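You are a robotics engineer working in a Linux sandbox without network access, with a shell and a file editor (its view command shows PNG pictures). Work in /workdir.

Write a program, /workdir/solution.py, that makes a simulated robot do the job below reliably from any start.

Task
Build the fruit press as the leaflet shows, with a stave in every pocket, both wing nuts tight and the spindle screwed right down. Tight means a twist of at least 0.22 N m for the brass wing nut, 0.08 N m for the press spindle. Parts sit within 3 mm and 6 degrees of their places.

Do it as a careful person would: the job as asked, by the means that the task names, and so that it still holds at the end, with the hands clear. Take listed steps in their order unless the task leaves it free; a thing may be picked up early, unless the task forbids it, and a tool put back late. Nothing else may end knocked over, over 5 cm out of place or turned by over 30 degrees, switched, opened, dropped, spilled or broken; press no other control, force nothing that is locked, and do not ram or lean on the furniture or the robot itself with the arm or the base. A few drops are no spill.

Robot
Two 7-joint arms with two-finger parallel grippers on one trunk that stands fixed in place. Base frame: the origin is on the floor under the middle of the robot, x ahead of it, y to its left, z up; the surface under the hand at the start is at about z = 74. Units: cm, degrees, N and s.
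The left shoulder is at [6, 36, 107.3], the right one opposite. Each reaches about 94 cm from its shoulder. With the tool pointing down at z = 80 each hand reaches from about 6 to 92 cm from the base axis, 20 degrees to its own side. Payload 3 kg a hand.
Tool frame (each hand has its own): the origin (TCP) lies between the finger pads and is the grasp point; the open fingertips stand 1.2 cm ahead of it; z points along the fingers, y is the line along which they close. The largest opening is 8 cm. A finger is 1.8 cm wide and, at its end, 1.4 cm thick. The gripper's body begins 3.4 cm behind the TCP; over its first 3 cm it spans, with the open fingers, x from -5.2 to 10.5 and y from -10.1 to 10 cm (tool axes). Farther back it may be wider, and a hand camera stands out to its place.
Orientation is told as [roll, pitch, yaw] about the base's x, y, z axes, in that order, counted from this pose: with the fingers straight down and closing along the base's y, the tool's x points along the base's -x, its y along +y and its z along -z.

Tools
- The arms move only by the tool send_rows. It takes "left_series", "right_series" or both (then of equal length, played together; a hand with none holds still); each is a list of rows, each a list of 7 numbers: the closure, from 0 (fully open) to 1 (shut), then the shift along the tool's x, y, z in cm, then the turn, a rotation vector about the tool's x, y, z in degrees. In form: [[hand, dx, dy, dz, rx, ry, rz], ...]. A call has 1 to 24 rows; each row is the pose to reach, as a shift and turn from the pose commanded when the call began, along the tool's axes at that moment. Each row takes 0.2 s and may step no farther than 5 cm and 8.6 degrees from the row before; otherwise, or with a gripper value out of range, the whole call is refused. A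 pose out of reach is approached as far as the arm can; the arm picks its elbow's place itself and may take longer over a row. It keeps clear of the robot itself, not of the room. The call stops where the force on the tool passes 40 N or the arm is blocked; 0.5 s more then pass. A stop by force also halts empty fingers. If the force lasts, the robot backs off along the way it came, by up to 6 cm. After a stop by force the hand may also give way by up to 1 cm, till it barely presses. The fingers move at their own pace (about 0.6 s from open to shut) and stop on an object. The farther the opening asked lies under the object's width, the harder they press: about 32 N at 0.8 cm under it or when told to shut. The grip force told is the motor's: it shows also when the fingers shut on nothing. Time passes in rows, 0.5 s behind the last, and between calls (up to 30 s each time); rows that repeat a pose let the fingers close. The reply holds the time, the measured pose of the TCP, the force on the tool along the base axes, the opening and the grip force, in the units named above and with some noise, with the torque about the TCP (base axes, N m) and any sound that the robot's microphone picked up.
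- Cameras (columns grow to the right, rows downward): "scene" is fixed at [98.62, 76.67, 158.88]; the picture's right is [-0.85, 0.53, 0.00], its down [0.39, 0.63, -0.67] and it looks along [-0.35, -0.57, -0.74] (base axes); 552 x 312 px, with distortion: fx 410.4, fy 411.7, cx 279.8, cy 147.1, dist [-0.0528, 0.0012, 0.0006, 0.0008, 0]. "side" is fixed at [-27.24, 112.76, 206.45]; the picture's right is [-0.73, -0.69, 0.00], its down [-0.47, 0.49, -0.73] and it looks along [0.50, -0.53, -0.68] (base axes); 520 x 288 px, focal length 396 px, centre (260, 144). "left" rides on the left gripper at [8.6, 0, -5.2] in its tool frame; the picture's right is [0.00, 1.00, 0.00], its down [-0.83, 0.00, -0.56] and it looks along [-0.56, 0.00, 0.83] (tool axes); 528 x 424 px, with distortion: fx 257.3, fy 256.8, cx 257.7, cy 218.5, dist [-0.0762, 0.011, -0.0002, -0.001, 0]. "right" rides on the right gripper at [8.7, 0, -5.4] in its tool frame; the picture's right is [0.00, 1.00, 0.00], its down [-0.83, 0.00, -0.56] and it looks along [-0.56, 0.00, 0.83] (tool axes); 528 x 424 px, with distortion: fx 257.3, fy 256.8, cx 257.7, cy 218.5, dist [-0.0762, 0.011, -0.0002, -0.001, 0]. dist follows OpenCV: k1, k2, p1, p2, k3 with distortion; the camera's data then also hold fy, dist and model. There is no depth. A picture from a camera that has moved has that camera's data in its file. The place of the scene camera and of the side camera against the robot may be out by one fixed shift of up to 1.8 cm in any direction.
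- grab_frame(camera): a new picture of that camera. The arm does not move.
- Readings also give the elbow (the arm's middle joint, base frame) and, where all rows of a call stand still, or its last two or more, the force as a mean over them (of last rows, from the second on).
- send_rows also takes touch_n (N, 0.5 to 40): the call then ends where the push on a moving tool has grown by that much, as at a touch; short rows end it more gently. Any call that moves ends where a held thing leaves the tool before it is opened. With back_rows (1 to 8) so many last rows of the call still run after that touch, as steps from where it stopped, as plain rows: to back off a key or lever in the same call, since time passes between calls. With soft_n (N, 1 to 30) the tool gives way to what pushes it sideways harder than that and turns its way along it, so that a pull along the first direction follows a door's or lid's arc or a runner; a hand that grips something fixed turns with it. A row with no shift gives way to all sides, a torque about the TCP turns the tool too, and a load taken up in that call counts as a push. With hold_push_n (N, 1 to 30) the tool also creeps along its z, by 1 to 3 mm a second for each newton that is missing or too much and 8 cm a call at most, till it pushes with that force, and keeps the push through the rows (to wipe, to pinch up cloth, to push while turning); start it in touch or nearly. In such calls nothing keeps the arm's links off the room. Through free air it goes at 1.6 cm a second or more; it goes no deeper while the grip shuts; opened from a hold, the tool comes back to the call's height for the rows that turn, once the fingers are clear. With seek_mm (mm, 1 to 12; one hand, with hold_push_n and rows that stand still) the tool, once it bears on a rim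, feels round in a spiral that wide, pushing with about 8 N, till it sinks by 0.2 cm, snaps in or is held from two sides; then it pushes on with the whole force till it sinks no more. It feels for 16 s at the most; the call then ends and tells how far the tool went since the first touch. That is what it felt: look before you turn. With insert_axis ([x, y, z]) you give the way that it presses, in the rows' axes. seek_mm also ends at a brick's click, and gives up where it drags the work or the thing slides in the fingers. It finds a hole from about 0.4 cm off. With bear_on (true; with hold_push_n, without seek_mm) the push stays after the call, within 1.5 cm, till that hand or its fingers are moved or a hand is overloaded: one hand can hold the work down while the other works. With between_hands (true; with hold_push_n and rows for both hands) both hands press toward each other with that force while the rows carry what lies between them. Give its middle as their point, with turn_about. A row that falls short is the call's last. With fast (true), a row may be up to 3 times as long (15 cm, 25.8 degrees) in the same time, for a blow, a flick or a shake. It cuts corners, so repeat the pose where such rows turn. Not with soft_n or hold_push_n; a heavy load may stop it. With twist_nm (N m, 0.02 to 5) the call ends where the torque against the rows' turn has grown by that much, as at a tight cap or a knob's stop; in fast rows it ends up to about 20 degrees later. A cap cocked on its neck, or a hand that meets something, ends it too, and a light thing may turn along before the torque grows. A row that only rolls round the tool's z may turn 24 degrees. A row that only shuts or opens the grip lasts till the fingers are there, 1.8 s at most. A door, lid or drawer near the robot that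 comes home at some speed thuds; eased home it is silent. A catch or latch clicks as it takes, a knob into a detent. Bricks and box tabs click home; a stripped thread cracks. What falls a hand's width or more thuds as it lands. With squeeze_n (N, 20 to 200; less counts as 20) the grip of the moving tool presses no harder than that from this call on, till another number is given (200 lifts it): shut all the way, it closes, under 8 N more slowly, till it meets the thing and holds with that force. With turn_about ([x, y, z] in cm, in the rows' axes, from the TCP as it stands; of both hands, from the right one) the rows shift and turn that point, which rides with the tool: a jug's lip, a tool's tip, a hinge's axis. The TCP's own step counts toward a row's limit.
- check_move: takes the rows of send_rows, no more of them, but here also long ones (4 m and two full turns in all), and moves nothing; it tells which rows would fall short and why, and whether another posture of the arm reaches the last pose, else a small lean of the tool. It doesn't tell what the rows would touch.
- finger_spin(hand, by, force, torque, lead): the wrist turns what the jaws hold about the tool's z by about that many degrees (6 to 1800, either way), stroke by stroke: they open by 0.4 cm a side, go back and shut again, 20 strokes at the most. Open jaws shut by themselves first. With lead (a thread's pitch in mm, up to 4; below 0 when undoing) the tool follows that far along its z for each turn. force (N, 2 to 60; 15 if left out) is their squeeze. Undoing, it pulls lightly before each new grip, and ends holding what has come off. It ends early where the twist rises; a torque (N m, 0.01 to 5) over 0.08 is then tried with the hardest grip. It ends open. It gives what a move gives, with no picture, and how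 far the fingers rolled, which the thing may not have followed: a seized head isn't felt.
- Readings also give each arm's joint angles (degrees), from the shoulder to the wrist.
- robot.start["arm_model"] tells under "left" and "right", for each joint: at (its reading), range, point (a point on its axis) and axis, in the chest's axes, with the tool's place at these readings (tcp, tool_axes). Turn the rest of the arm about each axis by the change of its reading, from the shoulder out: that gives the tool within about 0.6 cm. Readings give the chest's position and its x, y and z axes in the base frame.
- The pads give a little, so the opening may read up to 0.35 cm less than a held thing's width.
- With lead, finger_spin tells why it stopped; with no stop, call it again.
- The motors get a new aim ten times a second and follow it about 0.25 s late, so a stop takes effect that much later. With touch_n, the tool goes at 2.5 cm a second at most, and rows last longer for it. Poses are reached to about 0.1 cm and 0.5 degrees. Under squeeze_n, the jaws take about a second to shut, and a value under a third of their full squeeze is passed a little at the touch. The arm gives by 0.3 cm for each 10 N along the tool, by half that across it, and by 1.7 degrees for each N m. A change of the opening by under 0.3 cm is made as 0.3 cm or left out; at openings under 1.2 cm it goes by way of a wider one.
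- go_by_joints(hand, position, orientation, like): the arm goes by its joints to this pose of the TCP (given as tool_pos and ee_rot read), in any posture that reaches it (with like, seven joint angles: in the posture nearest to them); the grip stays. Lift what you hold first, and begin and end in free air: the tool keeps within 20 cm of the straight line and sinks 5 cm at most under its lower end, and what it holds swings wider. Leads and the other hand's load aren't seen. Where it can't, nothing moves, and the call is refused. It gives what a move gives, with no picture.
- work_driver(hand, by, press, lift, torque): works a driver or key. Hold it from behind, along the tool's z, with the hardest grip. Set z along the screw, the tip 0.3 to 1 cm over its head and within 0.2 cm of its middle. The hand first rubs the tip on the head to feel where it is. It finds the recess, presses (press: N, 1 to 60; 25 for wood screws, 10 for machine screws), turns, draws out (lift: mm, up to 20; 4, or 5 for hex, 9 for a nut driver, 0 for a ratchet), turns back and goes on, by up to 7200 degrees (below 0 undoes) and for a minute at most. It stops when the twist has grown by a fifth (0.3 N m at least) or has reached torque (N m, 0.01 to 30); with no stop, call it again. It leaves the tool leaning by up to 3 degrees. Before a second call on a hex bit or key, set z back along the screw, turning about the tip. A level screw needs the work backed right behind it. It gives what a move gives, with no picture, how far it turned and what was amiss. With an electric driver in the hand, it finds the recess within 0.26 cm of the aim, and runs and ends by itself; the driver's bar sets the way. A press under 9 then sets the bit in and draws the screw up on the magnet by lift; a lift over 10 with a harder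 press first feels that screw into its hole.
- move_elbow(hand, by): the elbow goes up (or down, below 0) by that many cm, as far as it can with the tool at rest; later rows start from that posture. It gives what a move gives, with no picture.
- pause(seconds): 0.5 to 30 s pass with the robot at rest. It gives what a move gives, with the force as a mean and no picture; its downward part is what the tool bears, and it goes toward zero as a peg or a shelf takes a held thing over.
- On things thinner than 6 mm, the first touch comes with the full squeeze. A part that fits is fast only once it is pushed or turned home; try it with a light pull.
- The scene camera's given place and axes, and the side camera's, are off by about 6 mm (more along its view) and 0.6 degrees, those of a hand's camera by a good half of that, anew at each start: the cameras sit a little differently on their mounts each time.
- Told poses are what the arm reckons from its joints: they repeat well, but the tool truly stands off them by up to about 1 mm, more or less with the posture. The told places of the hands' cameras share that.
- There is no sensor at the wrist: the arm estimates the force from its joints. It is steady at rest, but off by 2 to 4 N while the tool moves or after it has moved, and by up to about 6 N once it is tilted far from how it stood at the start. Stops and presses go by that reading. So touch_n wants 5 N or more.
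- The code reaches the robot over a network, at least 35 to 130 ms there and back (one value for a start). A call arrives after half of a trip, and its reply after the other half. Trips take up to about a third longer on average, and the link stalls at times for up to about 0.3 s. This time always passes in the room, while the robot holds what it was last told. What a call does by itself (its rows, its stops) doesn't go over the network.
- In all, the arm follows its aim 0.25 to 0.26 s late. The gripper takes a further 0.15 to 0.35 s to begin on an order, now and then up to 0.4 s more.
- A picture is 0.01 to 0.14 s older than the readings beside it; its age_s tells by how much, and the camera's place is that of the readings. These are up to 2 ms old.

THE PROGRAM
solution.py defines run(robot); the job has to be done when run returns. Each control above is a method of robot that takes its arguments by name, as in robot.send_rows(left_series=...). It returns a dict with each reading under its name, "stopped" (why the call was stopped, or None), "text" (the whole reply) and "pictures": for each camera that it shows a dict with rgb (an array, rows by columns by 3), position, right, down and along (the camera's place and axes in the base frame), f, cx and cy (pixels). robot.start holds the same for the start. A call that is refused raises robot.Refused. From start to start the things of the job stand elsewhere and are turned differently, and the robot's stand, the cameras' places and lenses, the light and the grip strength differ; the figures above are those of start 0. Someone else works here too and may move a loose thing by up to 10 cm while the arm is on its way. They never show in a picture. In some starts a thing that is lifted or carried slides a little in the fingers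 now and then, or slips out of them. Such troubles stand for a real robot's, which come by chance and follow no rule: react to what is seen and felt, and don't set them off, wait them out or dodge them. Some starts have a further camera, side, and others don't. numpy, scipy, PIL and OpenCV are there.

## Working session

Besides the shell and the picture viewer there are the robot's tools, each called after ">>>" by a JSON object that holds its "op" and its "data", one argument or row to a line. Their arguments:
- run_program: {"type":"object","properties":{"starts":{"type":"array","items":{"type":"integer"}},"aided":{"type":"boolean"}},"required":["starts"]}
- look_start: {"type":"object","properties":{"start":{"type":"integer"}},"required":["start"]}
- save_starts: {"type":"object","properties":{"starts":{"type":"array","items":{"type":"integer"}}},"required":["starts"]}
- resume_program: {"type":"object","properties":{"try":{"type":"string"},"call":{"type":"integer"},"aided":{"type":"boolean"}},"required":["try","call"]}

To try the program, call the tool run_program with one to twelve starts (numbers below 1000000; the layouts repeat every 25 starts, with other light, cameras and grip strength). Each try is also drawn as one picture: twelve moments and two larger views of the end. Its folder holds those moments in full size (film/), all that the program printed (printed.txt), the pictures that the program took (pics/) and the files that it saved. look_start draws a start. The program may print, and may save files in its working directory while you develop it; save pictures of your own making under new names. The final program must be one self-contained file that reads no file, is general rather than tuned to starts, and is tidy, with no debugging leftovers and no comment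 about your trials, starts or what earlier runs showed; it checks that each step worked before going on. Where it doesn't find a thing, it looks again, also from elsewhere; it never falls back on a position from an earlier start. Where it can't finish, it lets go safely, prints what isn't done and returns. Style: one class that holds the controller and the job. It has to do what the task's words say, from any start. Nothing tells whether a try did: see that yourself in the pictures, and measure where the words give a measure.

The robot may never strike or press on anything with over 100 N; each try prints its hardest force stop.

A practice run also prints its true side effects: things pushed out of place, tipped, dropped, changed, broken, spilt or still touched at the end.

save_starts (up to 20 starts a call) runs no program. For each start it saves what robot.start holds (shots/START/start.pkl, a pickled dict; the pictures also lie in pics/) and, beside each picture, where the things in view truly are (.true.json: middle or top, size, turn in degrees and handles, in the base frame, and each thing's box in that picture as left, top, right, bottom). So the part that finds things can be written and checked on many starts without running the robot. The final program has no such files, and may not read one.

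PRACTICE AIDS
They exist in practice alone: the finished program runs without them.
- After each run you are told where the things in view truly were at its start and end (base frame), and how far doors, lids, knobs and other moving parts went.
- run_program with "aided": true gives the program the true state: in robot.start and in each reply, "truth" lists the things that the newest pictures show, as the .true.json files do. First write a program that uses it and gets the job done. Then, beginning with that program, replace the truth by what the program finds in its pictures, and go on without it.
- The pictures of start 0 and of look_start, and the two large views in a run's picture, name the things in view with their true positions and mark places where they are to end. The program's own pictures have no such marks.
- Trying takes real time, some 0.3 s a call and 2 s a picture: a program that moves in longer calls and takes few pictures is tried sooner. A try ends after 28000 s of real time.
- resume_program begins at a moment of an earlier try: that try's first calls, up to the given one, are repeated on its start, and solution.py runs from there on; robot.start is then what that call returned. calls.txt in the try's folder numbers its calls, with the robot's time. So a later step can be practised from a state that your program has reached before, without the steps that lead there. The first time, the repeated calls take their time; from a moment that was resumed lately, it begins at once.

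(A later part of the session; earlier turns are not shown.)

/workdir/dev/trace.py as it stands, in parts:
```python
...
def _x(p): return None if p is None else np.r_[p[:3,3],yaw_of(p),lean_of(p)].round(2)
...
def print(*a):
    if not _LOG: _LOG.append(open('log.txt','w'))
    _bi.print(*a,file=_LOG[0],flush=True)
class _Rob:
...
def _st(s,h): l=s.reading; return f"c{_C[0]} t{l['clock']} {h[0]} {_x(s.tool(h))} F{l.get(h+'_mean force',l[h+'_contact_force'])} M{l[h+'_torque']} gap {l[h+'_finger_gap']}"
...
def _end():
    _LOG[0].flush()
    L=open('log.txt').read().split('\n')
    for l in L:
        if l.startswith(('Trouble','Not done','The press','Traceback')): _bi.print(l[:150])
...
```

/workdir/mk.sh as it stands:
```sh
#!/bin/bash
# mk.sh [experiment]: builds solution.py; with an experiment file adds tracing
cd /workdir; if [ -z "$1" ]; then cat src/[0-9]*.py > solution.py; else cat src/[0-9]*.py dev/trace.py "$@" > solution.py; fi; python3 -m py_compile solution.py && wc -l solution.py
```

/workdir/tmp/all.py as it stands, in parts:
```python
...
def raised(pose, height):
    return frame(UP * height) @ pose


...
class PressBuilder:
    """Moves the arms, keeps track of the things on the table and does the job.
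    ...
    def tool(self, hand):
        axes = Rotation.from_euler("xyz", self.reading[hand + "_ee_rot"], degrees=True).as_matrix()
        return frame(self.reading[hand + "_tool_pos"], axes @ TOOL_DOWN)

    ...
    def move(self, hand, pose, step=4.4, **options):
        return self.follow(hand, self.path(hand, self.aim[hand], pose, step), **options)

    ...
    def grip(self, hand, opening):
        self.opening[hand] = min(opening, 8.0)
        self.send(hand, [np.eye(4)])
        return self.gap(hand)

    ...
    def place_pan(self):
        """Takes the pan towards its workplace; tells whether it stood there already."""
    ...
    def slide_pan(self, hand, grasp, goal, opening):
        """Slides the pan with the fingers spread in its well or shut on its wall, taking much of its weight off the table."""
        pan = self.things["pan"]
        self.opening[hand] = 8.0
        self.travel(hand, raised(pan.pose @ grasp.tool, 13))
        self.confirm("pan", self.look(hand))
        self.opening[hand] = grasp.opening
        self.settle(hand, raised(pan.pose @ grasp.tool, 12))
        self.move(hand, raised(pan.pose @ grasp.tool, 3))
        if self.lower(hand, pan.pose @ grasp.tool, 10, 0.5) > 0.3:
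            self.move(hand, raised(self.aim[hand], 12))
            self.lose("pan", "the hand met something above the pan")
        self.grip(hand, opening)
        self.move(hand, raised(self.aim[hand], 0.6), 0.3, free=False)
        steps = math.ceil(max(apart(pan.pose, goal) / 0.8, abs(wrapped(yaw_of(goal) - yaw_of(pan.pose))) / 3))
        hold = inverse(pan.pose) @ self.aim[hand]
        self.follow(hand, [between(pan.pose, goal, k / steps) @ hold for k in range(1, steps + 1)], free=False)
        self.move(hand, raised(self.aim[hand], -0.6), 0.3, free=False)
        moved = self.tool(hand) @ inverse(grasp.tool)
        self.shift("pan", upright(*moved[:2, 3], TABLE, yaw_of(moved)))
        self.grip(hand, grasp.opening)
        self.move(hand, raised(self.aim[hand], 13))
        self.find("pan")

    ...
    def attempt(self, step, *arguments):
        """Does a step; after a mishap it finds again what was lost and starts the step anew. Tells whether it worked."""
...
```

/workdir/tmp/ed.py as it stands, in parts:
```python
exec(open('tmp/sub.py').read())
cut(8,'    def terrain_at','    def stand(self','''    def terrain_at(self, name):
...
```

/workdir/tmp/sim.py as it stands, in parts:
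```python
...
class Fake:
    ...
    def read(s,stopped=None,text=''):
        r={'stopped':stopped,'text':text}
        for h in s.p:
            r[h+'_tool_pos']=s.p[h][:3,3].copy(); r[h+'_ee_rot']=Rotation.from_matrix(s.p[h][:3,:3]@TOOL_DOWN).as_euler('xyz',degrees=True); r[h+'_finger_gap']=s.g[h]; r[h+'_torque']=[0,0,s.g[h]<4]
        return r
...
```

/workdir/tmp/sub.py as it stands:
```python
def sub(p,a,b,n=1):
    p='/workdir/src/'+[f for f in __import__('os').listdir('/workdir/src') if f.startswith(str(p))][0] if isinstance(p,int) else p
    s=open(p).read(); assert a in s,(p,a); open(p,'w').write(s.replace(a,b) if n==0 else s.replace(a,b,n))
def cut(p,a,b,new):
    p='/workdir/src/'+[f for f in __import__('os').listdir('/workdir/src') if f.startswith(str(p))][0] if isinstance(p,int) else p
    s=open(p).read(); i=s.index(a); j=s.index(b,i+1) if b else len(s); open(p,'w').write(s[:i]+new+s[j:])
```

>>> {"op": "run_program", "data": {
  "starts": [85,86,87,89],
  "aided": true
}}

```text
start 85: the program ran to its end; ended at 460 s after 265 calls; force stops 0; side effects: none; picture: runs/054_start85/film.png
truly, at the start (base frame, cm): press pan middle [80.3, 1.7, 81.7], turned -106.0 degrees; drain plate middle [83.2, 35.4, 75.3], turned -53.0 degrees; beech stave middle [59.6, 45.6, 79.0], turned -80.0 degrees; beech stave middle [60.5, 40.3, 79.0], turned -80.0 degrees; beech stave middle [61.5, 35.0, 79.0], turned -80.0 degrees; beech stave middle [62.4, 29.7, 79.0], turned -80.0 degrees; beech stave middle [64.5, 46.5, 79.0], turned -80.0 degrees; beech stave middle [65.5, 41.2, 79.0], turned -80.0 degrees; beech stave middle [66.4, 35.9, 79.0], turned -80.0 degrees; beech stave middle [67.3, 30.5, 79.0], turned -80.0 degrees;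 beech stave middle [69.4, 47.4, 79.0], turned -80.0 degrees; beech stave middle [70.4, 42.0, 79.0], turned -80.0 degrees; beech stave middle [71.3, 36.7, 79.0], turned -80.0 degrees; beech stave middle [72.3, 31.4, 79.0], turned -80.0 degrees; red hoop middle [84.8, -23.9, 74.8], turned -89.0 degrees; pressure plate middle [88.6, 50.0, 76.7], turned 11.0 degrees
truly, at the end (base frame, cm): press pan middle [64.6, 3.8, 81.7], turned -67.0 degrees; drain plate middle [83.2, 35.4, 75.3], turned -53.0 degrees; beech stave middle [59.6, 45.6, 79.0], turned -80.0 degrees; beech stave middle [60.5, 40.3, 79.0], turned -80.0 degrees; beech stave middle [61.5, 35.0, 79.0], turned -80.0 degrees; beech stave middle [62.4, 29.7, 79.0], turned -80.0 degrees; beech stave middle [64.5, 46.5, 79.0], turned -80.0 degrees; beech stave middle [65.5, 41.2, 79.0], turned -80.0 degrees; beech stave middle [66.4, 35.9, 79.0], turned -80.0 degrees; beech stave middle [67.3, 30.5, 79.0], turned -80.0 degrees; beech stave middle [69.4, 47.4, 79.0], turned -80.0 degrees; beech stave middle [70.4, 42.0, 79.0], turned -80.0 degrees; beech stave middle [71.3, 36.7, 79.0], turned -80.0 degrees; beech stave middle [72.3, 31.4, 79.0], turned -80.0 degrees; red hoop middle [84.8, -23.9, 74.8], turned -89.0 degrees; pressure plate middle [88.6, 50.0, 76.7], turned 11.0 degrees

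start 86: the program ran to its end; ended at 451 s after 260 calls; force stops 4, the hardest at 40 N; side effects: none; picture: runs/054_start86/film.png
truly, at the start (base frame, cm): press pan middle [79.6, 11.2, 81.7], turned 2.0 degrees; drain plate middle [92.3, 34.9, 75.3], turned -69.0 degrees; beech stave middle [64.7, 44.2, 79.0], turned -82.0 degrees; beech stave middle [65.5, 38.8, 79.0], turned -82.0 degrees; beech stave middle [66.2, 33.5, 79.0], turned -82.0 degrees; beech stave middle [66.9, 28.1, 79.0], turned -82.0 degrees; beech stave middle [69.7, 44.8, 79.0], turned -82.0 degrees; beech stave middle [70.4, 39.5, 79.0], turned -82.0 degrees; beech stave middle [71.1, 34.1, 79.0], turned -82.0 degrees; beech stave middle [71.9, 28.8, 79.0], turned -82.0 degrees; beech stave middle [74.7, 45.5, 79.0], turned -82.0 degrees; beech stave middle [75.4, 40.2, 79.0], turned -82.0 degrees; beech stave middle [76.1, 34.8, 79.0], turned -82.0 degrees; beech stave middle [76.8, 29.5, 79.0], turned -82.0 degrees; red hoop middle [91.2, -16.2, 74.8], turned -120.0 degrees; pressure plate middle [91.5, 60.5, 76.7], turned 133.0 degrees
truly, at the end (base frame, cm): press pan middle [67.2, 7.0, 81.7], turned -48.0 degrees; drain plate middle [92.3, 34.9, 75.3], turned -69.0 degrees; beech stave middle [64.7, 44.2, 79.0], turned -82.0 degrees; beech stave middle [65.5, 38.8, 79.0], turned -82.0 degrees; beech stave middle [66.2, 33.5, 79.0], turned -82.0 degrees; beech stave middle [66.9, 28.1, 79.0], turned -82.0 degrees; beech stave middle [69.7, 44.8, 79.0], turned -82.0 degrees; beech stave middle [70.4, 39.5, 79.0], turned -82.0 degrees; beech stave middle [71.1, 34.1, 79.0], turned -82.0 degrees; beech stave middle [71.9, 28.8, 79.0], turned -82.0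 degrees; beech stave middle [74.7, 45.5, 79.0], turned -82.0 degrees; beech stave middle [75.4, 40.2, 79.0], turned -82.0 degrees; beech stave middle [76.1, 34.8, 79.0], turned -82.0 degrees; beech stave middle [76.8, 29.5, 79.0], turned -82.0 degrees; red hoop middle [91.2, -16.2, 74.8], turned -120.0 degrees; pressure plate middle [91.5, 60.5, 76.7], turned 133.0 degrees

start 87: the program ran to its end; ended at 421 s after 240 calls; force stops 0; side effects: none; picture: runs/054_start87/film.png
truly, at the start (base frame, cm): press pan middle [72.3, 15.6, 81.7], turned 92.0 degrees; drain plate middle [89.1, 27.4, 75.3], turned 89.0 degrees; beech stave middle [60.2, 52.2, 79.0], turned -77.0 degrees; beech stave middle [61.4, 46.9, 79.0], turned -77.0 degrees; beech stave middle [62.6, 41.6, 79.0], turned -77.0 degrees; beech stave middle [63.8, 36.4, 79.0], turned -77.0 degrees; beech stave middle [65.1, 53.3, 79.0], turned -77.0 degrees; beech stave middle [66.3, 48.0, 79.0], turned -77.0 degrees; beech stave middle [67.5, 42.7, 79.0], turned -77.0 degrees; beech stave middle [68.7, 37.5, 79.0], turned -77.0 degrees; beech stave middle [70.0, 54.4, 79.0], turned -77.0 degrees; beech stave middle [71.2, 49.1, 79.0], turned -77.0 degrees; beech stave middle [72.4, 43.9, 79.0], turned -77.0 degrees; beech stave middle [73.6, 38.6, 79.0], turned -77.0 degrees; red hoop middle [80.6, -11.7, 74.8], turned 146.0 degrees; pressure plate middle [90.3, 49.9, 76.7], turned 36.0 degrees
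truly, at the end (base frame, cm): press pan middle [65.8, 12.7, 81.7], turned 132.0 degrees; drain plate middle [89.1, 27.4, 75.3], turned 89.0 degrees; beech stave middle [60.2, 52.2, 79.0], turned -77.0 degrees; beech stave middle [61.4, 46.9, 79.0], turned -77.0 degrees; beech stave middle [62.6, 41.6, 79.0], turned -77.0 degrees; beech stave middle [63.8, 36.4, 79.0], turned -77.0 degrees; beech stave middle [65.1, 53.3, 79.0], turned -77.0 degrees; beech stave middle [66.3, 48.0, 79.0], turned -77.0 degrees; beech stave middle [67.5, 42.7, 79.0], turned -77.0 degrees; beech stave middle [68.7, 37.5, 79.0], turned -77.0 degrees; beech stave middle [70.0, 54.4, 79.0], turned -77.0 degrees; beech stave middle [71.2, 49.1, 79.0], turned -77.0 degrees; beech stave middle [72.4, 43.9, 79.0], turned -77.0 degrees; beech stave middle [73.6, 38.6, 79.0], turned -77.0 degrees; red hoop middle [80.6, -11.7, 74.8], turned 146.0 degrees; pressure plate middle [90.3, 49.9, 76.7], turned 36.0 degrees

start 89: the program ran to its end; ended at 478 s after 279 calls; force stops 0; side effects: none; picture: runs/054_start89/film.png
truly, at the start (base frame, cm): press pan middle [83.4, 5.1, 81.7], turned -100.0 degrees; drain plate middle [82.6, 31.9, 75.3], turned 42.0 degrees; beech stave middle [59.6, 44.9, 79.0], turned -96.0 degrees; beech stave middle [59.1, 39.5, 79.0], turned -96.0 degrees; beech stave middle [58.6, 34.1, 79.0], turned -96.0 degrees; beech stave middle [58.0, 28.7, 79.0], turned -96.0 degrees; beech stave middle [64.6, 44.4, 79.0], turned -96.0 degrees; beech stave middle [64.1, 39.0, 79.0], turned -96.0 degrees; beech stave middle [63.5, 33.6, 79.0], turned -96.0 degrees; beech stave middle [63.0, 28.2, 79.0], turned -96.0 degrees; beech stave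 middle [69.6, 43.9, 79.0], turned -96.0 degrees; beech stave middle [69.0, 38.5, 79.0], turned -96.0 degrees; beech stave middle [68.5, 33.1, 79.0], turned -96.0 degrees; beech stave middle [68.0, 27.8, 79.0], turned -96.0 degrees; red hoop middle [83.5, -19.2, 74.8], turned 80.0 degrees; pressure plate middle [90.0, 46.7, 76.7], turned -56.0 degrees
truly, at the end (base frame, cm): press pan middle [65.4, 4.3, 81.7], turned -55.0 degrees; drain plate middle [82.6, 31.9, 75.3], turned 42.0 degrees; beech stave middle [59.6, 44.9, 79.0], turned -96.0 degrees; beech stave middle [59.1, 39.5, 79.0], turned -96.0 degrees; beech stave middle [58.6, 34.1, 79.0], turned -96.0 degrees; beech stave middle [58.0, 28.7, 79.0], turned -96.0 degrees; beech stave middle [64.6, 44.4, 79.0], turned -96.0 degrees; beech stave middle [64.1, 39.0, 79.0], turned -96.0 degrees; beech stave middle [63.5, 33.6, 79.0], turned -96.0 degrees; beech stave middle [63.0, 28.2, 79.0], turned -96.0 degrees; beech stave middle [69.6, 43.9, 79.0], turned -96.0 degrees; beech stave middle [69.0, 38.5, 79.0], turned -96.0 degrees; beech stave middle [68.5, 33.1, 79.0], turned -96.0 degrees; beech stave middle [68.0, 27.8, 79.0], turned -96.0 degrees; red hoop middle [83.5, -19.2, 74.8], turned 80.0 degrees; pressure plate middle [90.0, 46.7, 76.7], turned -56.0 degrees
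```

```bash
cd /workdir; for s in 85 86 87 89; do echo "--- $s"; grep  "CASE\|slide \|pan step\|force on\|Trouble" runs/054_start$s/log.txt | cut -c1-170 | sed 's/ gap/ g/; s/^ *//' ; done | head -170
```

```text
--- 85
pan step 7 c64 t106.8 l [78.57  6.92 78.62 29.2   0.  ] F[-0.4, -0.3, 2.5] M[0.01, -0.08, -0.07] g 5.0
pan step 1 c65 t108.4 l [78.61  6.67 78.65 29.2   0.22] F[1.12, -2.72, 2.17] M[-0.2, 0.02, 0.05] g 3.15
pan step 2 c66 t109.4 l [78.61  6.68 78.66 29.2   0.1 ] F[6.8, -5.7, -7.9] M[-0.29, -0.19, 0.01] g 3.15
pan step 7 c67 t111.4 l [76.31 10.78 78.79 28.5   0.2 ] F[1.5, -16.3, 0.4] M[0.35, -0.06, -0.24] g 3.15
pan step 2 c68 t112.4 l [76.31 10.89 78.81 28.4   0.32] F[-6.2, -12.2, 3.5] M[0.16, -0.21, -0.24] g 3.15
pan step 1 c69 t114.5 l [76.31 10.89 78.81 28.4   0.32] F[-0.3, -2.56, 0.14] M[0.21, -0.1, -0.07] g 5.05
pan step 7 c85 t139.5 l [ 79.36   5.41  78.7  -61.3    0.1 ] F[-0.5, -0.1, 1.2] M[0.03, -0.02, -0.03] g 3.2
pan step 1 c86 t145.1 l [ 79.09   5.22  78.7  -60.9    0.1 ] F[-13.07, 1.09, 6.34] M[0.01, -0.05, 0.01] g 6.0
pan step 2 c87 t146.1 l [ 79.09   5.22  78.7  -60.9    0.1 ] F[-8.3, -1.2, -3.2] M[0.0, -0.19, 0.03] g 6.0
slide 2 c88 t147.4 l [ 77.34   5.57  78.71 -53.6    0.3 ] F[13.0, 2.7, -10.8] M[-0.12, 0.13, -0.15] g 5.97
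slide 5 c89 t148.6 l [ 74.88   5.43  78.69 -45.9    0.28] F[10.9, 5.8, -11.0] M[0.16, -0.14, -0.06] g 5.92
slide 8 c90 t149.9 l [ 72.52   5.1   78.67 -38.3    0.2 ] F[8.2, 5.0, -10.1] M[0.13, -0.07, -0.06] g 5.9
slide 11 c91 t151.1 l [ 70.26   4.89  78.67 -30.6    0.14] F[9.9, 6.6, -10.8] M[-0.15, -0.15, 0.18] g 5.9
slide 14 c92 t152.3 l [ 67.91   4.59  78.67 -23.     0.  ] F[11.5, 5.0, -12.9] M[0.11, -0.04, -0.11] g 5.88
slide 17 c93 t153.4 l [ 65.55   4.26  78.67 -15.7    0.  ] F[10.3, 6.4, -12.3] M[-0.1, 0.14, 0.09] g 5.88
pan step 2 c94 t154.4 l [ 65.5    4.24  78.67 -15.7    0.  ] F[5.6, 9.4, 0.2] M[-0.03, 0.09, 0.0] g 5.88
pan step 1 c95 t155.8 l [ 65.26   3.7   78.67 -15.8    0.1 ] F[1.49, 3.3, 0.74] M[-0.05, 0.11, -0.14] g 3.23
CASE 90 ok [ 71.98 -20.03  74.    12.22   0.  ] [ 70.93 -23.88  74.    12.19   0.  ] v 48
CASE 60 ok [ 70.93 -23.88  74.    12.19   0.  ] [ 71.96 -27.47  74.    11.99   0.  ] v 51
CASE 120 ok [ 71.96 -27.47  74.    11.99   0.  ] [ 71.99 -31.32  74.    12.62   0.  ] v 54
CASE 45 ok [ 71.99 -31.32  74.    12.62   0.  ] [ 72.07 -35.15  74.    12.15   0.  ] v 57
CASE 75 ok [ 72.07 -35.15  74.    12.15   0.  ] [ 72.07 -39.14  74.    12.52   0.  ] v 60
CASE 105 ok [ 72.07 -39.14  74.    12.52   0.  ] [ 68.24 -39.17  74.    12.58   0.  ] v 63
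--- 86
pan step 7 c39 t68.0 l [ 79.82  12.04  78.65 -42.6    0.32] F[-0.5, 0.6, 1.6] M[-0.18, 0.06, 0.23] g 3.15
!! 40 send_rows ['stopped in row 1 (left hand): the force on the tool passed its limit at 40 N (the readings are from after the stop); the commanded pose is now the
pan step 1 c40 t69.0 l [ 79.8   12.21  78.67 -42.5    0.36] F[-1.28, 0.69, 2.37] M[-0.05, 0.14, 0.27] g 6.01
pan step 2 c41 t70.0 l [ 79.8   12.21  78.67 -42.5    0.36] F[5.0, -2.1, -8.4] M[-0.12, -0.04, 0.31] g 6.01
slide 2 c42 t71.2 l [ 78.24  11.93  78.66 -50.2    0.64] F[7.8, 2.6, -10.7] M[-0.32, -0.24, 0.44] g 5.96
slide 5 c43 t72.3 l [ 76.59  11.44  78.63 -59.     0.67] F[11.6, 2.7, -10.9] M[-0.41, 0.39, 0.44] g 5.94
slide 8 c44 t73.5 l [ 74.86  10.92  78.63 -67.9    0.45] F[7.6, 2.0, -9.7] M[0.25, -0.58, 0.8] g 5.92
slide 11 c45 t74.7 l [ 73.07  10.41  78.59 -76.5    0.5 ] F[9.3, 3.3, -12.4] M[-0.1, 0.04, 0.37] g 5.9
slide 14 c46 t75.9 l [ 71.43   9.95  78.64 -85.1    0.3 ] F[4.7, 4.9, -14.7] M[0.12, -1.38, 0.55] g 5.88
slide 17 c47 t77.0 l [ 69.71   9.35  78.63 -93.8    0.41] F[8.7, 3.1, -11.9] M[-0.28, 0.08, 0.35] g 5.86
slide 20 c48 t78.2 l [  68.03    8.91   78.64 -102.5     0.41] F[6.1, 5.1, -12.1] M[0.02, -1.26, 0.43] g 5.86
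pan step 2 c49 t79.2 l [  68.02    8.91   78.64 -102.6     0.41] F[3.2, 7.3, 0.1] M[-0.06, -0.26, 0.33] g 5.86
pan step 1 c50 t80.9 l [  67.81    8.56   78.7  -103.5     0.42] F[-0.31, 3.47, 1.03] M[-0.04, -0.19, 0.12] g 3.25
pan step 7 c66 t109.4 l [ 67.95   8.56  78.63 -93.6    0.1 ] F[-0.5, -0.3, 2.3] M[-0.05, -0.09, 0.13] g 3.17
pan step 1 c67 t115.0 l [ 67.98   8.63  78.64 -93.6    0.1 ] F[0.89, 0.66, 2.76] M[0.1, -0.11, 0.06] g 5.94
pan step 2 c68 t116.0 l [ 67.98   8.63  78.64 -93.6    0.1 ] F[5.6, -2.8, -9.1] M[0.03, -0.18, 0.06] g 5.94
!! 69 send_rows ['stopped in row 3 (left hand): the force on the tool passed its limit at 40 N (the readings are from after the stop); the commanded pose is now the
pan step 3 c69 t117.1 l [ 68.06   8.37  78.63 -93.2    0.3 ] F[-5.3, 0.1, 1.7] M[0.22, -1.45, 0.43] g 6.03
pan step 2 c70 t118.1 l [ 68.05   8.37  78.59 -93.1    0.32] F[-4.7, 0.9, 14.6] M[-0.16, 0.66, 0.31] g 6.03
pan step 1 c71 t119.4 l [ 68.07   8.44  78.28 -93.3    0.22] F[-2.18, 1.02, 6.89] M[-0.03, 0.04, 0.03] g 3.19
pan step 7 c87 t147.1 l [ 67.96   8.27  78.62 -93.6    0.2 ] F[0.2, 0.3, 1.7] M[-0.08, 0.1, -0.05] g 3.19
pan step 1 c88 t152.7 l [ 68.     8.32  78.65 -93.5    0.2 ] F[1.28, 1.85, 1.66] M[-0.06, -0.05, -0.08] g 5.98
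pan step 2 c89 t153.7 l [ 68.     8.32  78.65 -93.5    0.2 ] F[5.7, 0.7, -8.3] M[-0.1, -0.09, -0.13] g 5.98
!! 90 send_rows ['stopped in row 3 (left hand): the force on the tool passed its limit at 40 N (the readings are from after the stop); the commanded pose is now the
pan step 3 c90 t155.0 l [ 68.17   7.54  78.64 -92.9    0.  ] F[-3.9, 3.1, 0.5] M[-0.95, -1.56, -0.1] g 6.03
pan step 2 c91 t156.0 l [ 68.15   7.55  78.6  -92.8    0.22] F[5.7, -3.8, 4.3] M[-0.01, 1.64, 0.43] g 6.03
!! 92 send_rows ['stopped in row 1 (left hand): the force on the tool passed its limit at 40 N (the readings are from after the stop); the commanded pose is now the
pan step 1 c92 t157.0 l [ 68.29   7.67  78.25 -92.9    0.14] F[-7.13, 2.76, 14.37] M[-0.31, 0.02, -0.05] g 3.19
CASE 90 ok [  62.51  -31.82   74.   -200.82    0.  ] [  62.49  -35.68   74.   -200.68    0.  ] v 44
CASE 60 ok [  62.49  -35.68   74.   -200.68    0.  ] [  62.51  -39.59   74.   -201.33    0.  ] v 47
CASE 120 ok [  62.51  -39.59   74.   -201.33    0.  ] [  62.61  -43.52   74.   -201.09    0.  ] v 50
CASE 45 ok [  62.61  -43.52   74.   -201.09    0.  ] [  61.68  -47.25   74.   -200.92    0.  ] v 53
CASE 75 ok [  61.68  -47.25   74.   -200.92    0.  ] [  61.69  -51.12   74.   -200.73    0.  ] v 56
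CASE 105 ok [  61.69  -51.12   74.   -200.73    0.  ] [  61.66  -54.99   74.   -200.99    0.  ] v 59
--- 87
pan step 7 c38 t66.0 l [ 71.04  15.64  78.66 -43.5    0.2 ] F[1.9, -1.2, 2.5] M[-0.02, 0.13, 0.15] g 3.17
pan step 1 c39 t71.6 l [ 71.01  15.6   78.65 -43.5    0.2 ] F[-0.02, -2.3, 2.31] M[-0.06, 0.08, 0.13] g 6.01
pan step 2 c40 t72.6 l [ 71.01  15.6   78.65 -43.5    0.2 ] F[6.2, -4.0, -9.6] M[-0.13, -0.01, 0.1] g 6.01
slide 2 c41 t73.8 l [ 69.46  15.18  78.66 -35.1    0.41] F[6.1, 9.0, -10.7] M[0.37, 0.15, 0.02] g 6.01
slide 5 c42 t75.0 l [ 67.75  14.02  78.64 -26.7    0.41] F[8.7, 8.2, -9.9] M[0.45, 0.57, -0.26] g 5.98
slide 8 c43 t76.3 l [ 65.99  12.82  78.65 -18.4    0.22] F[4.1, 9.3, -8.0] M[-0.15, 0.07, -0.25] g 5.98
slide 11 c44 t77.2 l [ 64.93  12.07  78.65 -12.8    0.1 ] F[6.1, 6.9, -10.0] M[0.71, 0.15, -0.01] g 5.94
pan step 2 c45 t78.2 l [ 64.93  12.07  78.65 -12.8    0.1 ] F[-0.7, 10.5, 3.1] M[0.1, 0.32, -0.11] g 5.94
pan step 1 c46 t79.8 l [ 64.77  11.31  78.62 -13.2    0.14] F[1.45, 4.17, 2.37] M[-0.21, 0.64, 0.1] g 3.2
pan step 7 c66 t108.1 l [  65.2    12.08   78.7  -105.9     0.14] F[0.8, -0.1, 3.3] M[-0.09, 0.16, 0.15] g 3.2
pan step 1 c67 t113.7 l [  65.13   12.09   78.52 -105.6     0.2 ] F[0.85, -0.91, 1.26] M[-0.21, -1.11, 0.28] g 6.01
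pan step 2 c68 t114.7 l [  65.04   12.16   78.53 -105.7     0.3 ] F[2.5, -0.2, -16.1] M[-0.5, -0.55, 0.16] g 6.01
pan step 5 c69 t116.2 l [ 64.91  11.97  78.57 -91.8    0.14] F[2.4, -3.3, -18.5] M[0.26, -0.1, -0.41] g 5.98
pan step 2 c70 t117.2 l [ 64.91  11.97  78.57 -91.8    0.14] F[-4.5, 0.0, -5.0] M[0.06, 0.3, -0.63] g 5.98
pan step 1 c71 t118.4 l [ 65.02  12.02  78.76 -91.3    0.1 ] F[-0.32, -0.19, 1.23] M[0.12, 0.31, -0.09] g 3.2
CASE 90 ok [ 59.21 -24.32  74.    87.15   0.  ] [ 55.82 -22.38  74.    87.15   0.  ] v 40
CASE 60 ok [ 55.82 -22.38  74.    87.15   0.  ] [ 59.8  -22.37  74.    87.11   0.  ] v 43
CASE 120 ok [ 59.8  -22.37  74.    87.11   0.  ] [ 55.9  -22.44  74.    87.     0.  ] v 46
CASE 45 ok [ 55.9  -22.44  74.    87.     0.  ] [ 59.68 -22.46  74.    86.48   0.  ] v 49
CASE 75 ok [ 59.68 -22.46  74.    86.48   0.  ] [ 55.9  -21.37  74.    87.03   0.  ] v 52
CASE 105 ok [ 55.9  -21.37  74.    87.03   0.  ] [ 59.34 -23.29  74.    86.72   0.  ] v 55
--- 89
pan step 7 c40 t65.6 l [79.12  7.05 78.48 64.6   0.14] F[-0.5, 1.3, -1.3] M[-0.24, 0.1, 0.02] g 5.0
pan step 1 c41 t67.2 l [79.09  7.28 78.41 65.    0.32] F[-4.96, 5.08, 1.46] M[-0.3, 0.19, 0.19] g 3.06
pan step 2 c42 t68.2 l [79.09  7.28 78.41 65.1   0.41] F[-5.0, 6.3, -6.2] M[-0.46, -0.09, 0.17] g 3.06
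pan step 7 c43 t70.1 l [74.5   9.05 78.94 64.9   0.1 ] F[15.5, -6.3, -9.2] M[-0.25, 0.29, 0.0] g 3.06
pan step 2 c44 t71.0 l [74.5   9.06 78.94 64.9   0.1 ] F[8.3, -3.5, 3.1] M[-0.22, 0.34, 0.08] g 3.06
pan step 1 c45 t72.6 l [74.5   9.06 78.94 64.9   0.  ] F[2.25, 0.78, -0.57] M[-0.18, 0.25, 0.06] g 4.94
pan step 6 c90 t152.1 l [ 79.61   6.86  78.71 -55.18   9.9 ] F[-0.5, 1.3, 0.2] M[-0.38, -0.07, 0.13] g 3.17
pan step 1 c91 t157.6 l [ 79.77   6.95  78.73 -55.16  10.1 ] F[3.22, 0.52, -0.52] M[-0.29, -0.08, 0.3] g 6.01
pan step 2 c92 t158.6 l [ 79.73   6.96  78.74 -55.06  10.1 ] F[10.6, -1.7, -10.6] M[-0.43, 0.02, 0.22] g 6.02
slide 2 c93 t159.7 l [ 77.51   6.95  78.81 -47.53  10.41] F[8.6, 4.5, -11.3] M[0.12, -0.95, 0.0] g 6.0
slide 5 c94 t160.8 l [ 75.27   6.67  78.86 -40.13  10.41] F[13.6, 8.9, -9.8] M[-0.75, 0.58, 0.15] g 6.0
slide 8 c95 t162.0 l [ 72.93   6.22  78.88 -32.58  10.3 ] F[9.8, 8.8, -7.5] M[0.06, -0.59, 0.32] g 6.0
slide 11 c96 t163.1 l [ 70.65   5.86  78.93 -25.    10.4 ] F[12.7, 0.8, -18.1] M[-0.48, 0.16, -0.26] g 6.01
slide 14 c97 t164.3 l [ 68.43   5.46  78.98 -17.48  10.6 ] F[14.0, 5.8, -8.8] M[-0.02, -0.02, 0.14] g 5.99
slide 17 c98 t165.4 l [ 66.12   5.03  79.02 -10.1   10.5 ] F[12.2, 4.4, -11.7] M[-0.49, 0.08, 0.31] g 5.99
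pan step 2 c99 t166.3 l [ 66.04   5.01  79.02 -10.08  10.4 ] F[9.1, 9.9, 5.7] M[-0.19, 0.25, 0.05] g 6.0
pan step 1 c100 t167.7 l [65.54  4.55 78.62 -9.95 10.1 ] F[2.81, 4.02, 1.62] M[-0.26, 0.08, 0.09] g 3.22
CASE 90 the second nut did not follow the fingers [ 70.43 -24.64  74.    13.05   0.  ] v 45
CASE 60 ok [ 70.44 -24.76  74.    15.96   0.  ] [ 74.04 -23.75  74.    16.38   0.  ] v 51
CASE 120 ok [ 74.04 -23.75  74.    16.38   0.  ] [ 76.73 -26.43  74.    16.85   0.  ] v 54
CASE 45 ok [ 76.73 -26.43  74.    16.85   0.  ] [ 79.58 -29.21  74.    16.77   0.  ] v 57
CASE 75 ok [ 79.58 -29.21  74.    16.77   0.  ] [ 81.51 -32.43  74.    16.89   0.  ] v 60
CASE 105 ok [ 81.51 -32.43  74.    16.89   0.  ] [ 82.61 -36.18  74.    17.04   0.  ] v 63
```

```bash
cd /workdir && for f in runs/0{42,44,45,48,49,53}_start*/log.txt; do awk -v f=$f '/^=====/{st=$2 $3} /force on the tool passed/{print f, st, $2, $6, $7}' $f; done
```

```text
runs/042_start25/log.txt prepare_pan() 39 row 1
runs/044_start47/log.txt prepare_pan() 66 row 4
runs/045_start60/log.txt prepare_pan() 64 row 10
runs/045_start61/log.txt lay_out() 234 row 1
runs/049_start80/log.txt fasten('spindle',) 683 row 2
runs/049_start80/log.txt fasten('spindle',) 837 row 1
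runs/053_start86/log.txt prepare_pan() 65 row 5
runs/053_start87/log.txt prepare_pan() 70 row 6
```

```bash
cd /workdir && python3 - <<'E'
exec(open('tmp/sub.py').read())
sub(8,'''        self.grip(hand, opening)
        self.move(hand, raised(self.aim[hand], 0.6), 0.3, free=False)''','''        self.grip(hand, opening)
        self.move(hand, raised(self.aim[hand], 1.0), 0.3, free=False)''')
sub(8,'''        self.move(hand, raised(self.aim[hand], -0.6), 0.3, free=False)
        moved =''','''        self.move(hand, raised(self.aim[hand], -1.0), 0.3, free=False)
        moved =''')
E
cat > dev/x14.py <<'E'
_send=PressBuilder.send
def run(robot):
    try:
        b=PressBuilder(_Rob(robot)); b.attempt(b.survey)
        def sl(s,hand,grasp,goal,opening):
            def sd(ss,h,steps,**o):
                r=_send(ss,h,steps,**o)
                if ss.tool(h)[2,3]<80.5: print('      pan step',len(steps),_st(ss,h))
                return r
            PressBuilder.send=sd; was=_x(s.things['pan'].pose)
            try: _sl(s,hand,grasp,goal,opening)
            finally: PressBuilder.send=_send
            print('CASE from',was,'goal',_x(goal),'got',_x(s.things['pan'].pose))
        _sl=PressBuilder.slide_pan; PressBuilder.slide_pan=sl
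        for _ in range(3):
            if b.place_pan(): break
    except BaseException: print(_tb.format_exc())
    _end()
E
./mk.sh dev/x14.py
```

```text
1974 solution.py
```

>>> {"op": "run_program", "data": {
  "starts": [25,47,60,86,87],
  "aided": true
}}

```text
start 25: the program ran to its end; ended at 92 s after 52 calls; force stops 0; side effects: none; picture: runs/055_start25/film.png
truly, at the start (base frame, cm): press pan middle [67.7, 14.6, 81.7], turned -173.0 degrees; drain plate middle [89.2, 35.7, 75.3], turned 173.0 degrees; beech stave middle [49.4, 49.0, 79.0], turned -86.0 degrees; beech stave middle [49.8, 43.6, 79.0], turned -86.0 degrees; beech stave middle [50.1, 38.2, 79.0], turned -86.0 degrees; beech stave middle [50.5, 32.8, 79.0], turned -86.0 degrees; beech stave middle [54.4, 49.3, 79.0], turned -86.0 degrees; beech stave middle [54.7, 43.9, 79.0], turned -86.0 degrees; beech stave middle [55.1, 38.5, 79.0], turned -86.0 degrees; beech stave middle [55.5, 33.1, 79.0], turned -86.0 degrees; beech stave middle [59.4, 49.6, 79.0], turned -86.0 degrees; beech stave middle [59.7, 44.3, 79.0], turned -86.0 degrees; beech stave middle [60.1, 38.9, 79.0], turned -86.0 degrees; beech stave middle [60.5, 33.5, 79.0], turned -86.0 degrees; red hoop middle [72.5, -11.7, 74.8], turned -95.0 degrees; pressure plate middle [71.2, 47.6, 76.7], turned -87.0 degrees
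truly, at the end (base frame, cm): press pan middle [58.0, 14.1, 81.7], turned 150.0 degrees; drain plate middle [89.2, 35.7, 75.3], turned 173.0 degrees; beech stave middle [49.4, 49.0, 79.0], turned -86.0 degrees; beech stave middle [49.8, 43.6, 79.0], turned -86.0 degrees; beech stave middle [50.1, 38.2, 79.0], turned -86.0 degrees; beech stave middle [50.5, 32.8, 79.0], turned -86.0 degrees; beech stave middle [54.4, 49.3, 79.0], turned -86.0 degrees; beech stave middle [54.7, 43.9, 79.0], turned -86.0 degrees; beech stave middle [55.1, 38.5, 79.0], turned -86.0 degrees; beech stave middle [55.5, 33.1, 79.0], turned -86.0 degrees; beech stave middle [59.4, 49.6, 79.0], turned -86.0 degrees; beech stave middle [59.7, 44.3, 79.0], turned -86.0 degrees; beech stave middle [60.1, 38.9, 79.0], turned -86.0 degrees; beech stave middle [60.5, 33.5, 79.0], turned -86.0 degrees; red hoop middle [72.5, -11.7, 74.8], turned -95.0 degrees; pressure plate middle [71.2, 47.6, 76.7], turned -87.0 degrees

start 47: the program ran to its end; ended at 132 s after 73 calls; force stops 0; side effects: none; picture: runs/055_start47/film.png
truly, at the start (base frame, cm): press pan middle [65.1, 16.5, 81.7], turned 5.0 degrees; drain plate middle [85.5, 21.5, 75.3], turned 15.0 degrees; beech stave middle [51.5, 52.9, 79.0], turned -90.0 degrees; beech stave middle [51.5, 47.5, 79.0], turned -90.0 degrees; beech stave middle [51.5, 42.1, 79.0], turned -90.0 degrees; beech stave middle [51.5, 36.7, 79.0], turned -90.0 degrees; beech stave middle [56.5, 52.9, 79.0], turned -90.0 degrees; beech stave middle [56.5, 47.5, 79.0], turned -90.0 degrees; beech stave middle [56.5, 42.1, 79.0], turned -90.0 degrees; beech stave middle [56.5, 36.7, 79.0], turned -90.0 degrees; beech stave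 middle [61.5, 52.9, 79.0], turned -90.0 degrees; beech stave middle [61.5, 47.5, 79.0], turned -90.0 degrees; beech stave middle [61.5, 42.1, 79.0], turned -90.0 degrees; beech stave middle [61.5, 36.7, 79.0], turned -90.0 degrees; red hoop middle [74.8, -12.9, 74.8], turned 169.0 degrees; pressure plate middle [82.0, 35.9, 76.7], turned 29.0 degrees
truly, at the end (base frame, cm): press pan middle [57.8, 14.3, 81.7], turned -52.0 degrees; drain plate middle [85.5, 21.5, 75.3], turned 15.0 degrees; beech stave middle [51.5, 52.9, 79.0], turned -90.0 degrees; beech stave middle [51.5, 47.5, 79.0], turned -90.0 degrees; beech stave middle [51.5, 42.1, 79.0], turned -90.0 degrees; beech stave middle [51.5, 36.7, 79.0], turned -90.0 degrees; beech stave middle [56.5, 52.9, 79.0], turned -90.0 degrees; beech stave middle [56.5, 47.5, 79.0], turned -90.0 degrees; beech stave middle [56.5, 42.1, 79.0], turned -90.0 degrees; beech stave middle [56.5, 36.7, 79.0], turned -90.0 degrees; beech stave middle [61.5, 52.9, 79.0], turned -90.0 degrees; beech stave middle [61.5, 47.5, 79.0], turned -90.0 degrees; beech stave middle [61.5, 42.1, 79.0], turned -90.0 degrees; beech stave middle [61.5, 36.7, 79.0], turned -90.0 degrees; red hoop middle [74.8, -12.9, 74.8], turned 169.0 degrees; pressure plate middle [82.0, 35.9, 76.7], turned 29.0 degrees

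start 60: the program ran to its end; ended at 140 s after 79 calls; force stops 0; side effects: none; picture: runs/055_start60/film.png
truly, at the start (base frame, cm): press pan middle [80.3, 1.7, 81.7], turned -106.0 degrees; drain plate middle [83.2, 35.4, 75.3], turned -53.0 degrees; beech stave middle [59.6, 45.6, 79.0], turned -80.0 degrees; beech stave middle [60.5, 40.3, 79.0], turned -80.0 degrees; beech stave middle [61.5, 35.0, 79.0], turned -80.0 degrees; beech stave middle [62.4, 29.7, 79.0], turned -80.0 degrees; beech stave middle [64.5, 46.5, 79.0], turned -80.0 degrees; beech stave middle [65.5, 41.2, 79.0], turned -80.0 degrees; beech stave middle [66.4, 35.9, 79.0], turned -80.0 degrees; beech stave middle [67.3, 30.5, 79.0], turned -80.0 degrees; beech stave middle [69.4, 47.4, 79.0], turned -80.0 degrees; beech stave middle [70.4, 42.0, 79.0], turned -80.0 degrees; beech stave middle [71.3, 36.7, 79.0], turned -80.0 degrees; beech stave middle [72.3, 31.4, 79.0], turned -80.0 degrees; red hoop middle [84.8, -23.9, 74.8], turned -89.0 degrees; pressure plate middle [88.6, 50.0, 76.7], turned 11.0 degrees
truly, at the end (base frame, cm): press pan middle [65.3, 3.1, 81.7], turned -60.0 degrees; drain plate middle [83.2, 35.4, 75.3], turned -53.0 degrees; beech stave middle [59.6, 45.6, 79.0], turned -80.0 degrees; beech stave middle [60.5, 40.3, 79.0], turned -80.0 degrees; beech stave middle [61.5, 35.0, 79.0], turned -80.0 degrees; beech stave middle [62.4, 29.7, 79.0], turned -80.0 degrees; beech stave middle [64.5, 46.5, 79.0], turned -80.0 degrees; beech stave middle [65.5, 41.2, 79.0], turned -80.0 degrees; beech stave middle [66.4, 35.9, 79.0], turned -80.0 degrees; beech stave middle [67.3, 30.5, 79.0], turned -80.0 degrees; beech stave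 middle [69.4, 47.4, 79.0], turned -80.0 degrees; beech stave middle [70.4, 42.0, 79.0], turned -80.0 degrees; beech stave middle [71.3, 36.7, 79.0], turned -80.0 degrees; beech stave middle [72.3, 31.4, 79.0], turned -80.0 degrees; red hoop middle [84.8, -23.9, 74.8], turned -89.0 degrees; pressure plate middle [88.6, 50.0, 76.7], turned 11.0 degrees

start 86: the program ran to its end; ended at 95 s after 52 calls; force stops 0; side effects: none; picture: runs/055_start86/film.png
truly, at the start (base frame, cm): press pan middle [79.6, 11.2, 81.7], turned 2.0 degrees; drain plate middle [92.3, 34.9, 75.3], turned -69.0 degrees; beech stave middle [64.7, 44.2, 79.0], turned -82.0 degrees; beech stave middle [65.5, 38.8, 79.0], turned -82.0 degrees; beech stave middle [66.2, 33.5, 79.0], turned -82.0 degrees; beech stave middle [66.9, 28.1, 79.0], turned -82.0 degrees; beech stave middle [69.7, 44.8, 79.0], turned -82.0 degrees; beech stave middle [70.4, 39.5, 79.0], turned -82.0 degrees; beech stave middle [71.1, 34.1, 79.0], turned -82.0 degrees; beech stave middle [71.9, 28.8, 79.0], turned -82.0 degrees; beech stave middle [74.7, 45.5, 79.0], turned -82.0 degrees; beech stave middle [75.4, 40.2, 79.0], turned -82.0 degrees; beech stave middle [76.1, 34.8, 79.0], turned -82.0 degrees; beech stave middle [76.8, 29.5, 79.0], turned -82.0 degrees; red hoop middle [91.2, -16.2, 74.8], turned -120.0 degrees; pressure plate middle [91.5, 60.5, 76.7], turned 133.0 degrees
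truly, at the end (base frame, cm): press pan middle [66.8, 8.2, 81.7], turned -51.0 degrees; drain plate middle [92.3, 34.9, 75.3], turned -69.0 degrees; beech stave middle [64.7, 44.2, 79.0], turned -82.0 degrees; beech stave middle [65.5, 38.8, 79.0], turned -82.0 degrees; beech stave middle [66.2, 33.5, 79.0], turned -82.0 degrees; beech stave middle [66.9, 28.1, 79.0], turned -82.0 degrees; beech stave middle [69.7, 44.8, 79.0], turned -82.0 degrees; beech stave middle [70.4, 39.5, 79.0], turned -82.0 degrees; beech stave middle [71.1, 34.1, 79.0], turned -82.0 degrees; beech stave middle [71.9, 28.8, 79.0], turned -82.0 degrees; beech stave middle [74.7, 45.5, 79.0], turned -82.0 degrees; beech stave middle [75.4, 40.2, 79.0], turned -82.0 degrees; beech stave middle [76.1, 34.8, 79.0], turned -82.0 degrees; beech stave middle [76.8, 29.5, 79.0], turned -82.0 degrees; red hoop middle [91.2, -16.2, 74.8], turned -120.0 degrees; pressure plate middle [91.5, 60.5, 76.7], turned 133.0 degrees

start 87: the program ran to its end; ended at 139 s after 81 calls; force stops 0; side effects: none; picture: runs/055_start87/film.png
truly, at the start (base frame, cm): press pan middle [72.3, 15.6, 81.7], turned 92.0 degrees; drain plate middle [89.1, 27.4, 75.3], turned 89.0 degrees; beech stave middle [60.2, 52.2, 79.0], turned -77.0 degrees; beech stave middle [61.4, 46.9, 79.0], turned -77.0 degrees; beech stave middle [62.6, 41.6, 79.0], turned -77.0 degrees; beech stave middle [63.8, 36.4, 79.0], turned -77.0 degrees; beech stave middle [65.1, 53.3, 79.0], turned -77.0 degrees; beech stave middle [66.3, 48.0, 79.0], turned -77.0 degrees; beech stave middle [67.5, 42.7, 79.0], turned -77.0 degrees; beech stave middle [68.7, 37.5, 79.0], turned -77.0 degrees; beech stave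 middle [70.0, 54.4, 79.0], turned -77.0 degrees; beech stave middle [71.2, 49.1, 79.0], turned -77.0 degrees; beech stave middle [72.4, 43.9, 79.0], turned -77.0 degrees; beech stave middle [73.6, 38.6, 79.0], turned -77.0 degrees; red hoop middle [80.6, -11.7, 74.8], turned 146.0 degrees; pressure plate middle [90.3, 49.9, 76.7], turned 36.0 degrees
truly, at the end (base frame, cm): press pan middle [65.6, 8.4, 81.7], turned 120.0 degrees; drain plate middle [89.1, 27.4, 75.3], turned 89.0 degrees; beech stave middle [60.2, 52.2, 79.0], turned -77.0 degrees; beech stave middle [61.4, 46.9, 79.0], turned -77.0 degrees; beech stave middle [62.6, 41.6, 79.0], turned -77.0 degrees; beech stave middle [63.8, 36.4, 79.0], turned -77.0 degrees; beech stave middle [65.1, 53.3, 79.0], turned -77.0 degrees; beech stave middle [66.3, 48.0, 79.0], turned -77.0 degrees; beech stave middle [67.5, 42.7, 79.0], turned -77.0 degrees; beech stave middle [68.7, 37.5, 79.0], turned -77.0 degrees; beech stave middle [70.0, 54.4, 79.0], turned -77.0 degrees; beech stave middle [71.2, 49.1, 79.0], turned -77.0 degrees; beech stave middle [72.4, 43.9, 79.0], turned -77.0 degrees; beech stave middle [73.6, 38.6, 79.0], turned -77.0 degrees; red hoop middle [80.6, -11.7, 74.8], turned 146.0 degrees; pressure plate middle [90.3, 49.9, 76.7], turned 36.0 degrees
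```

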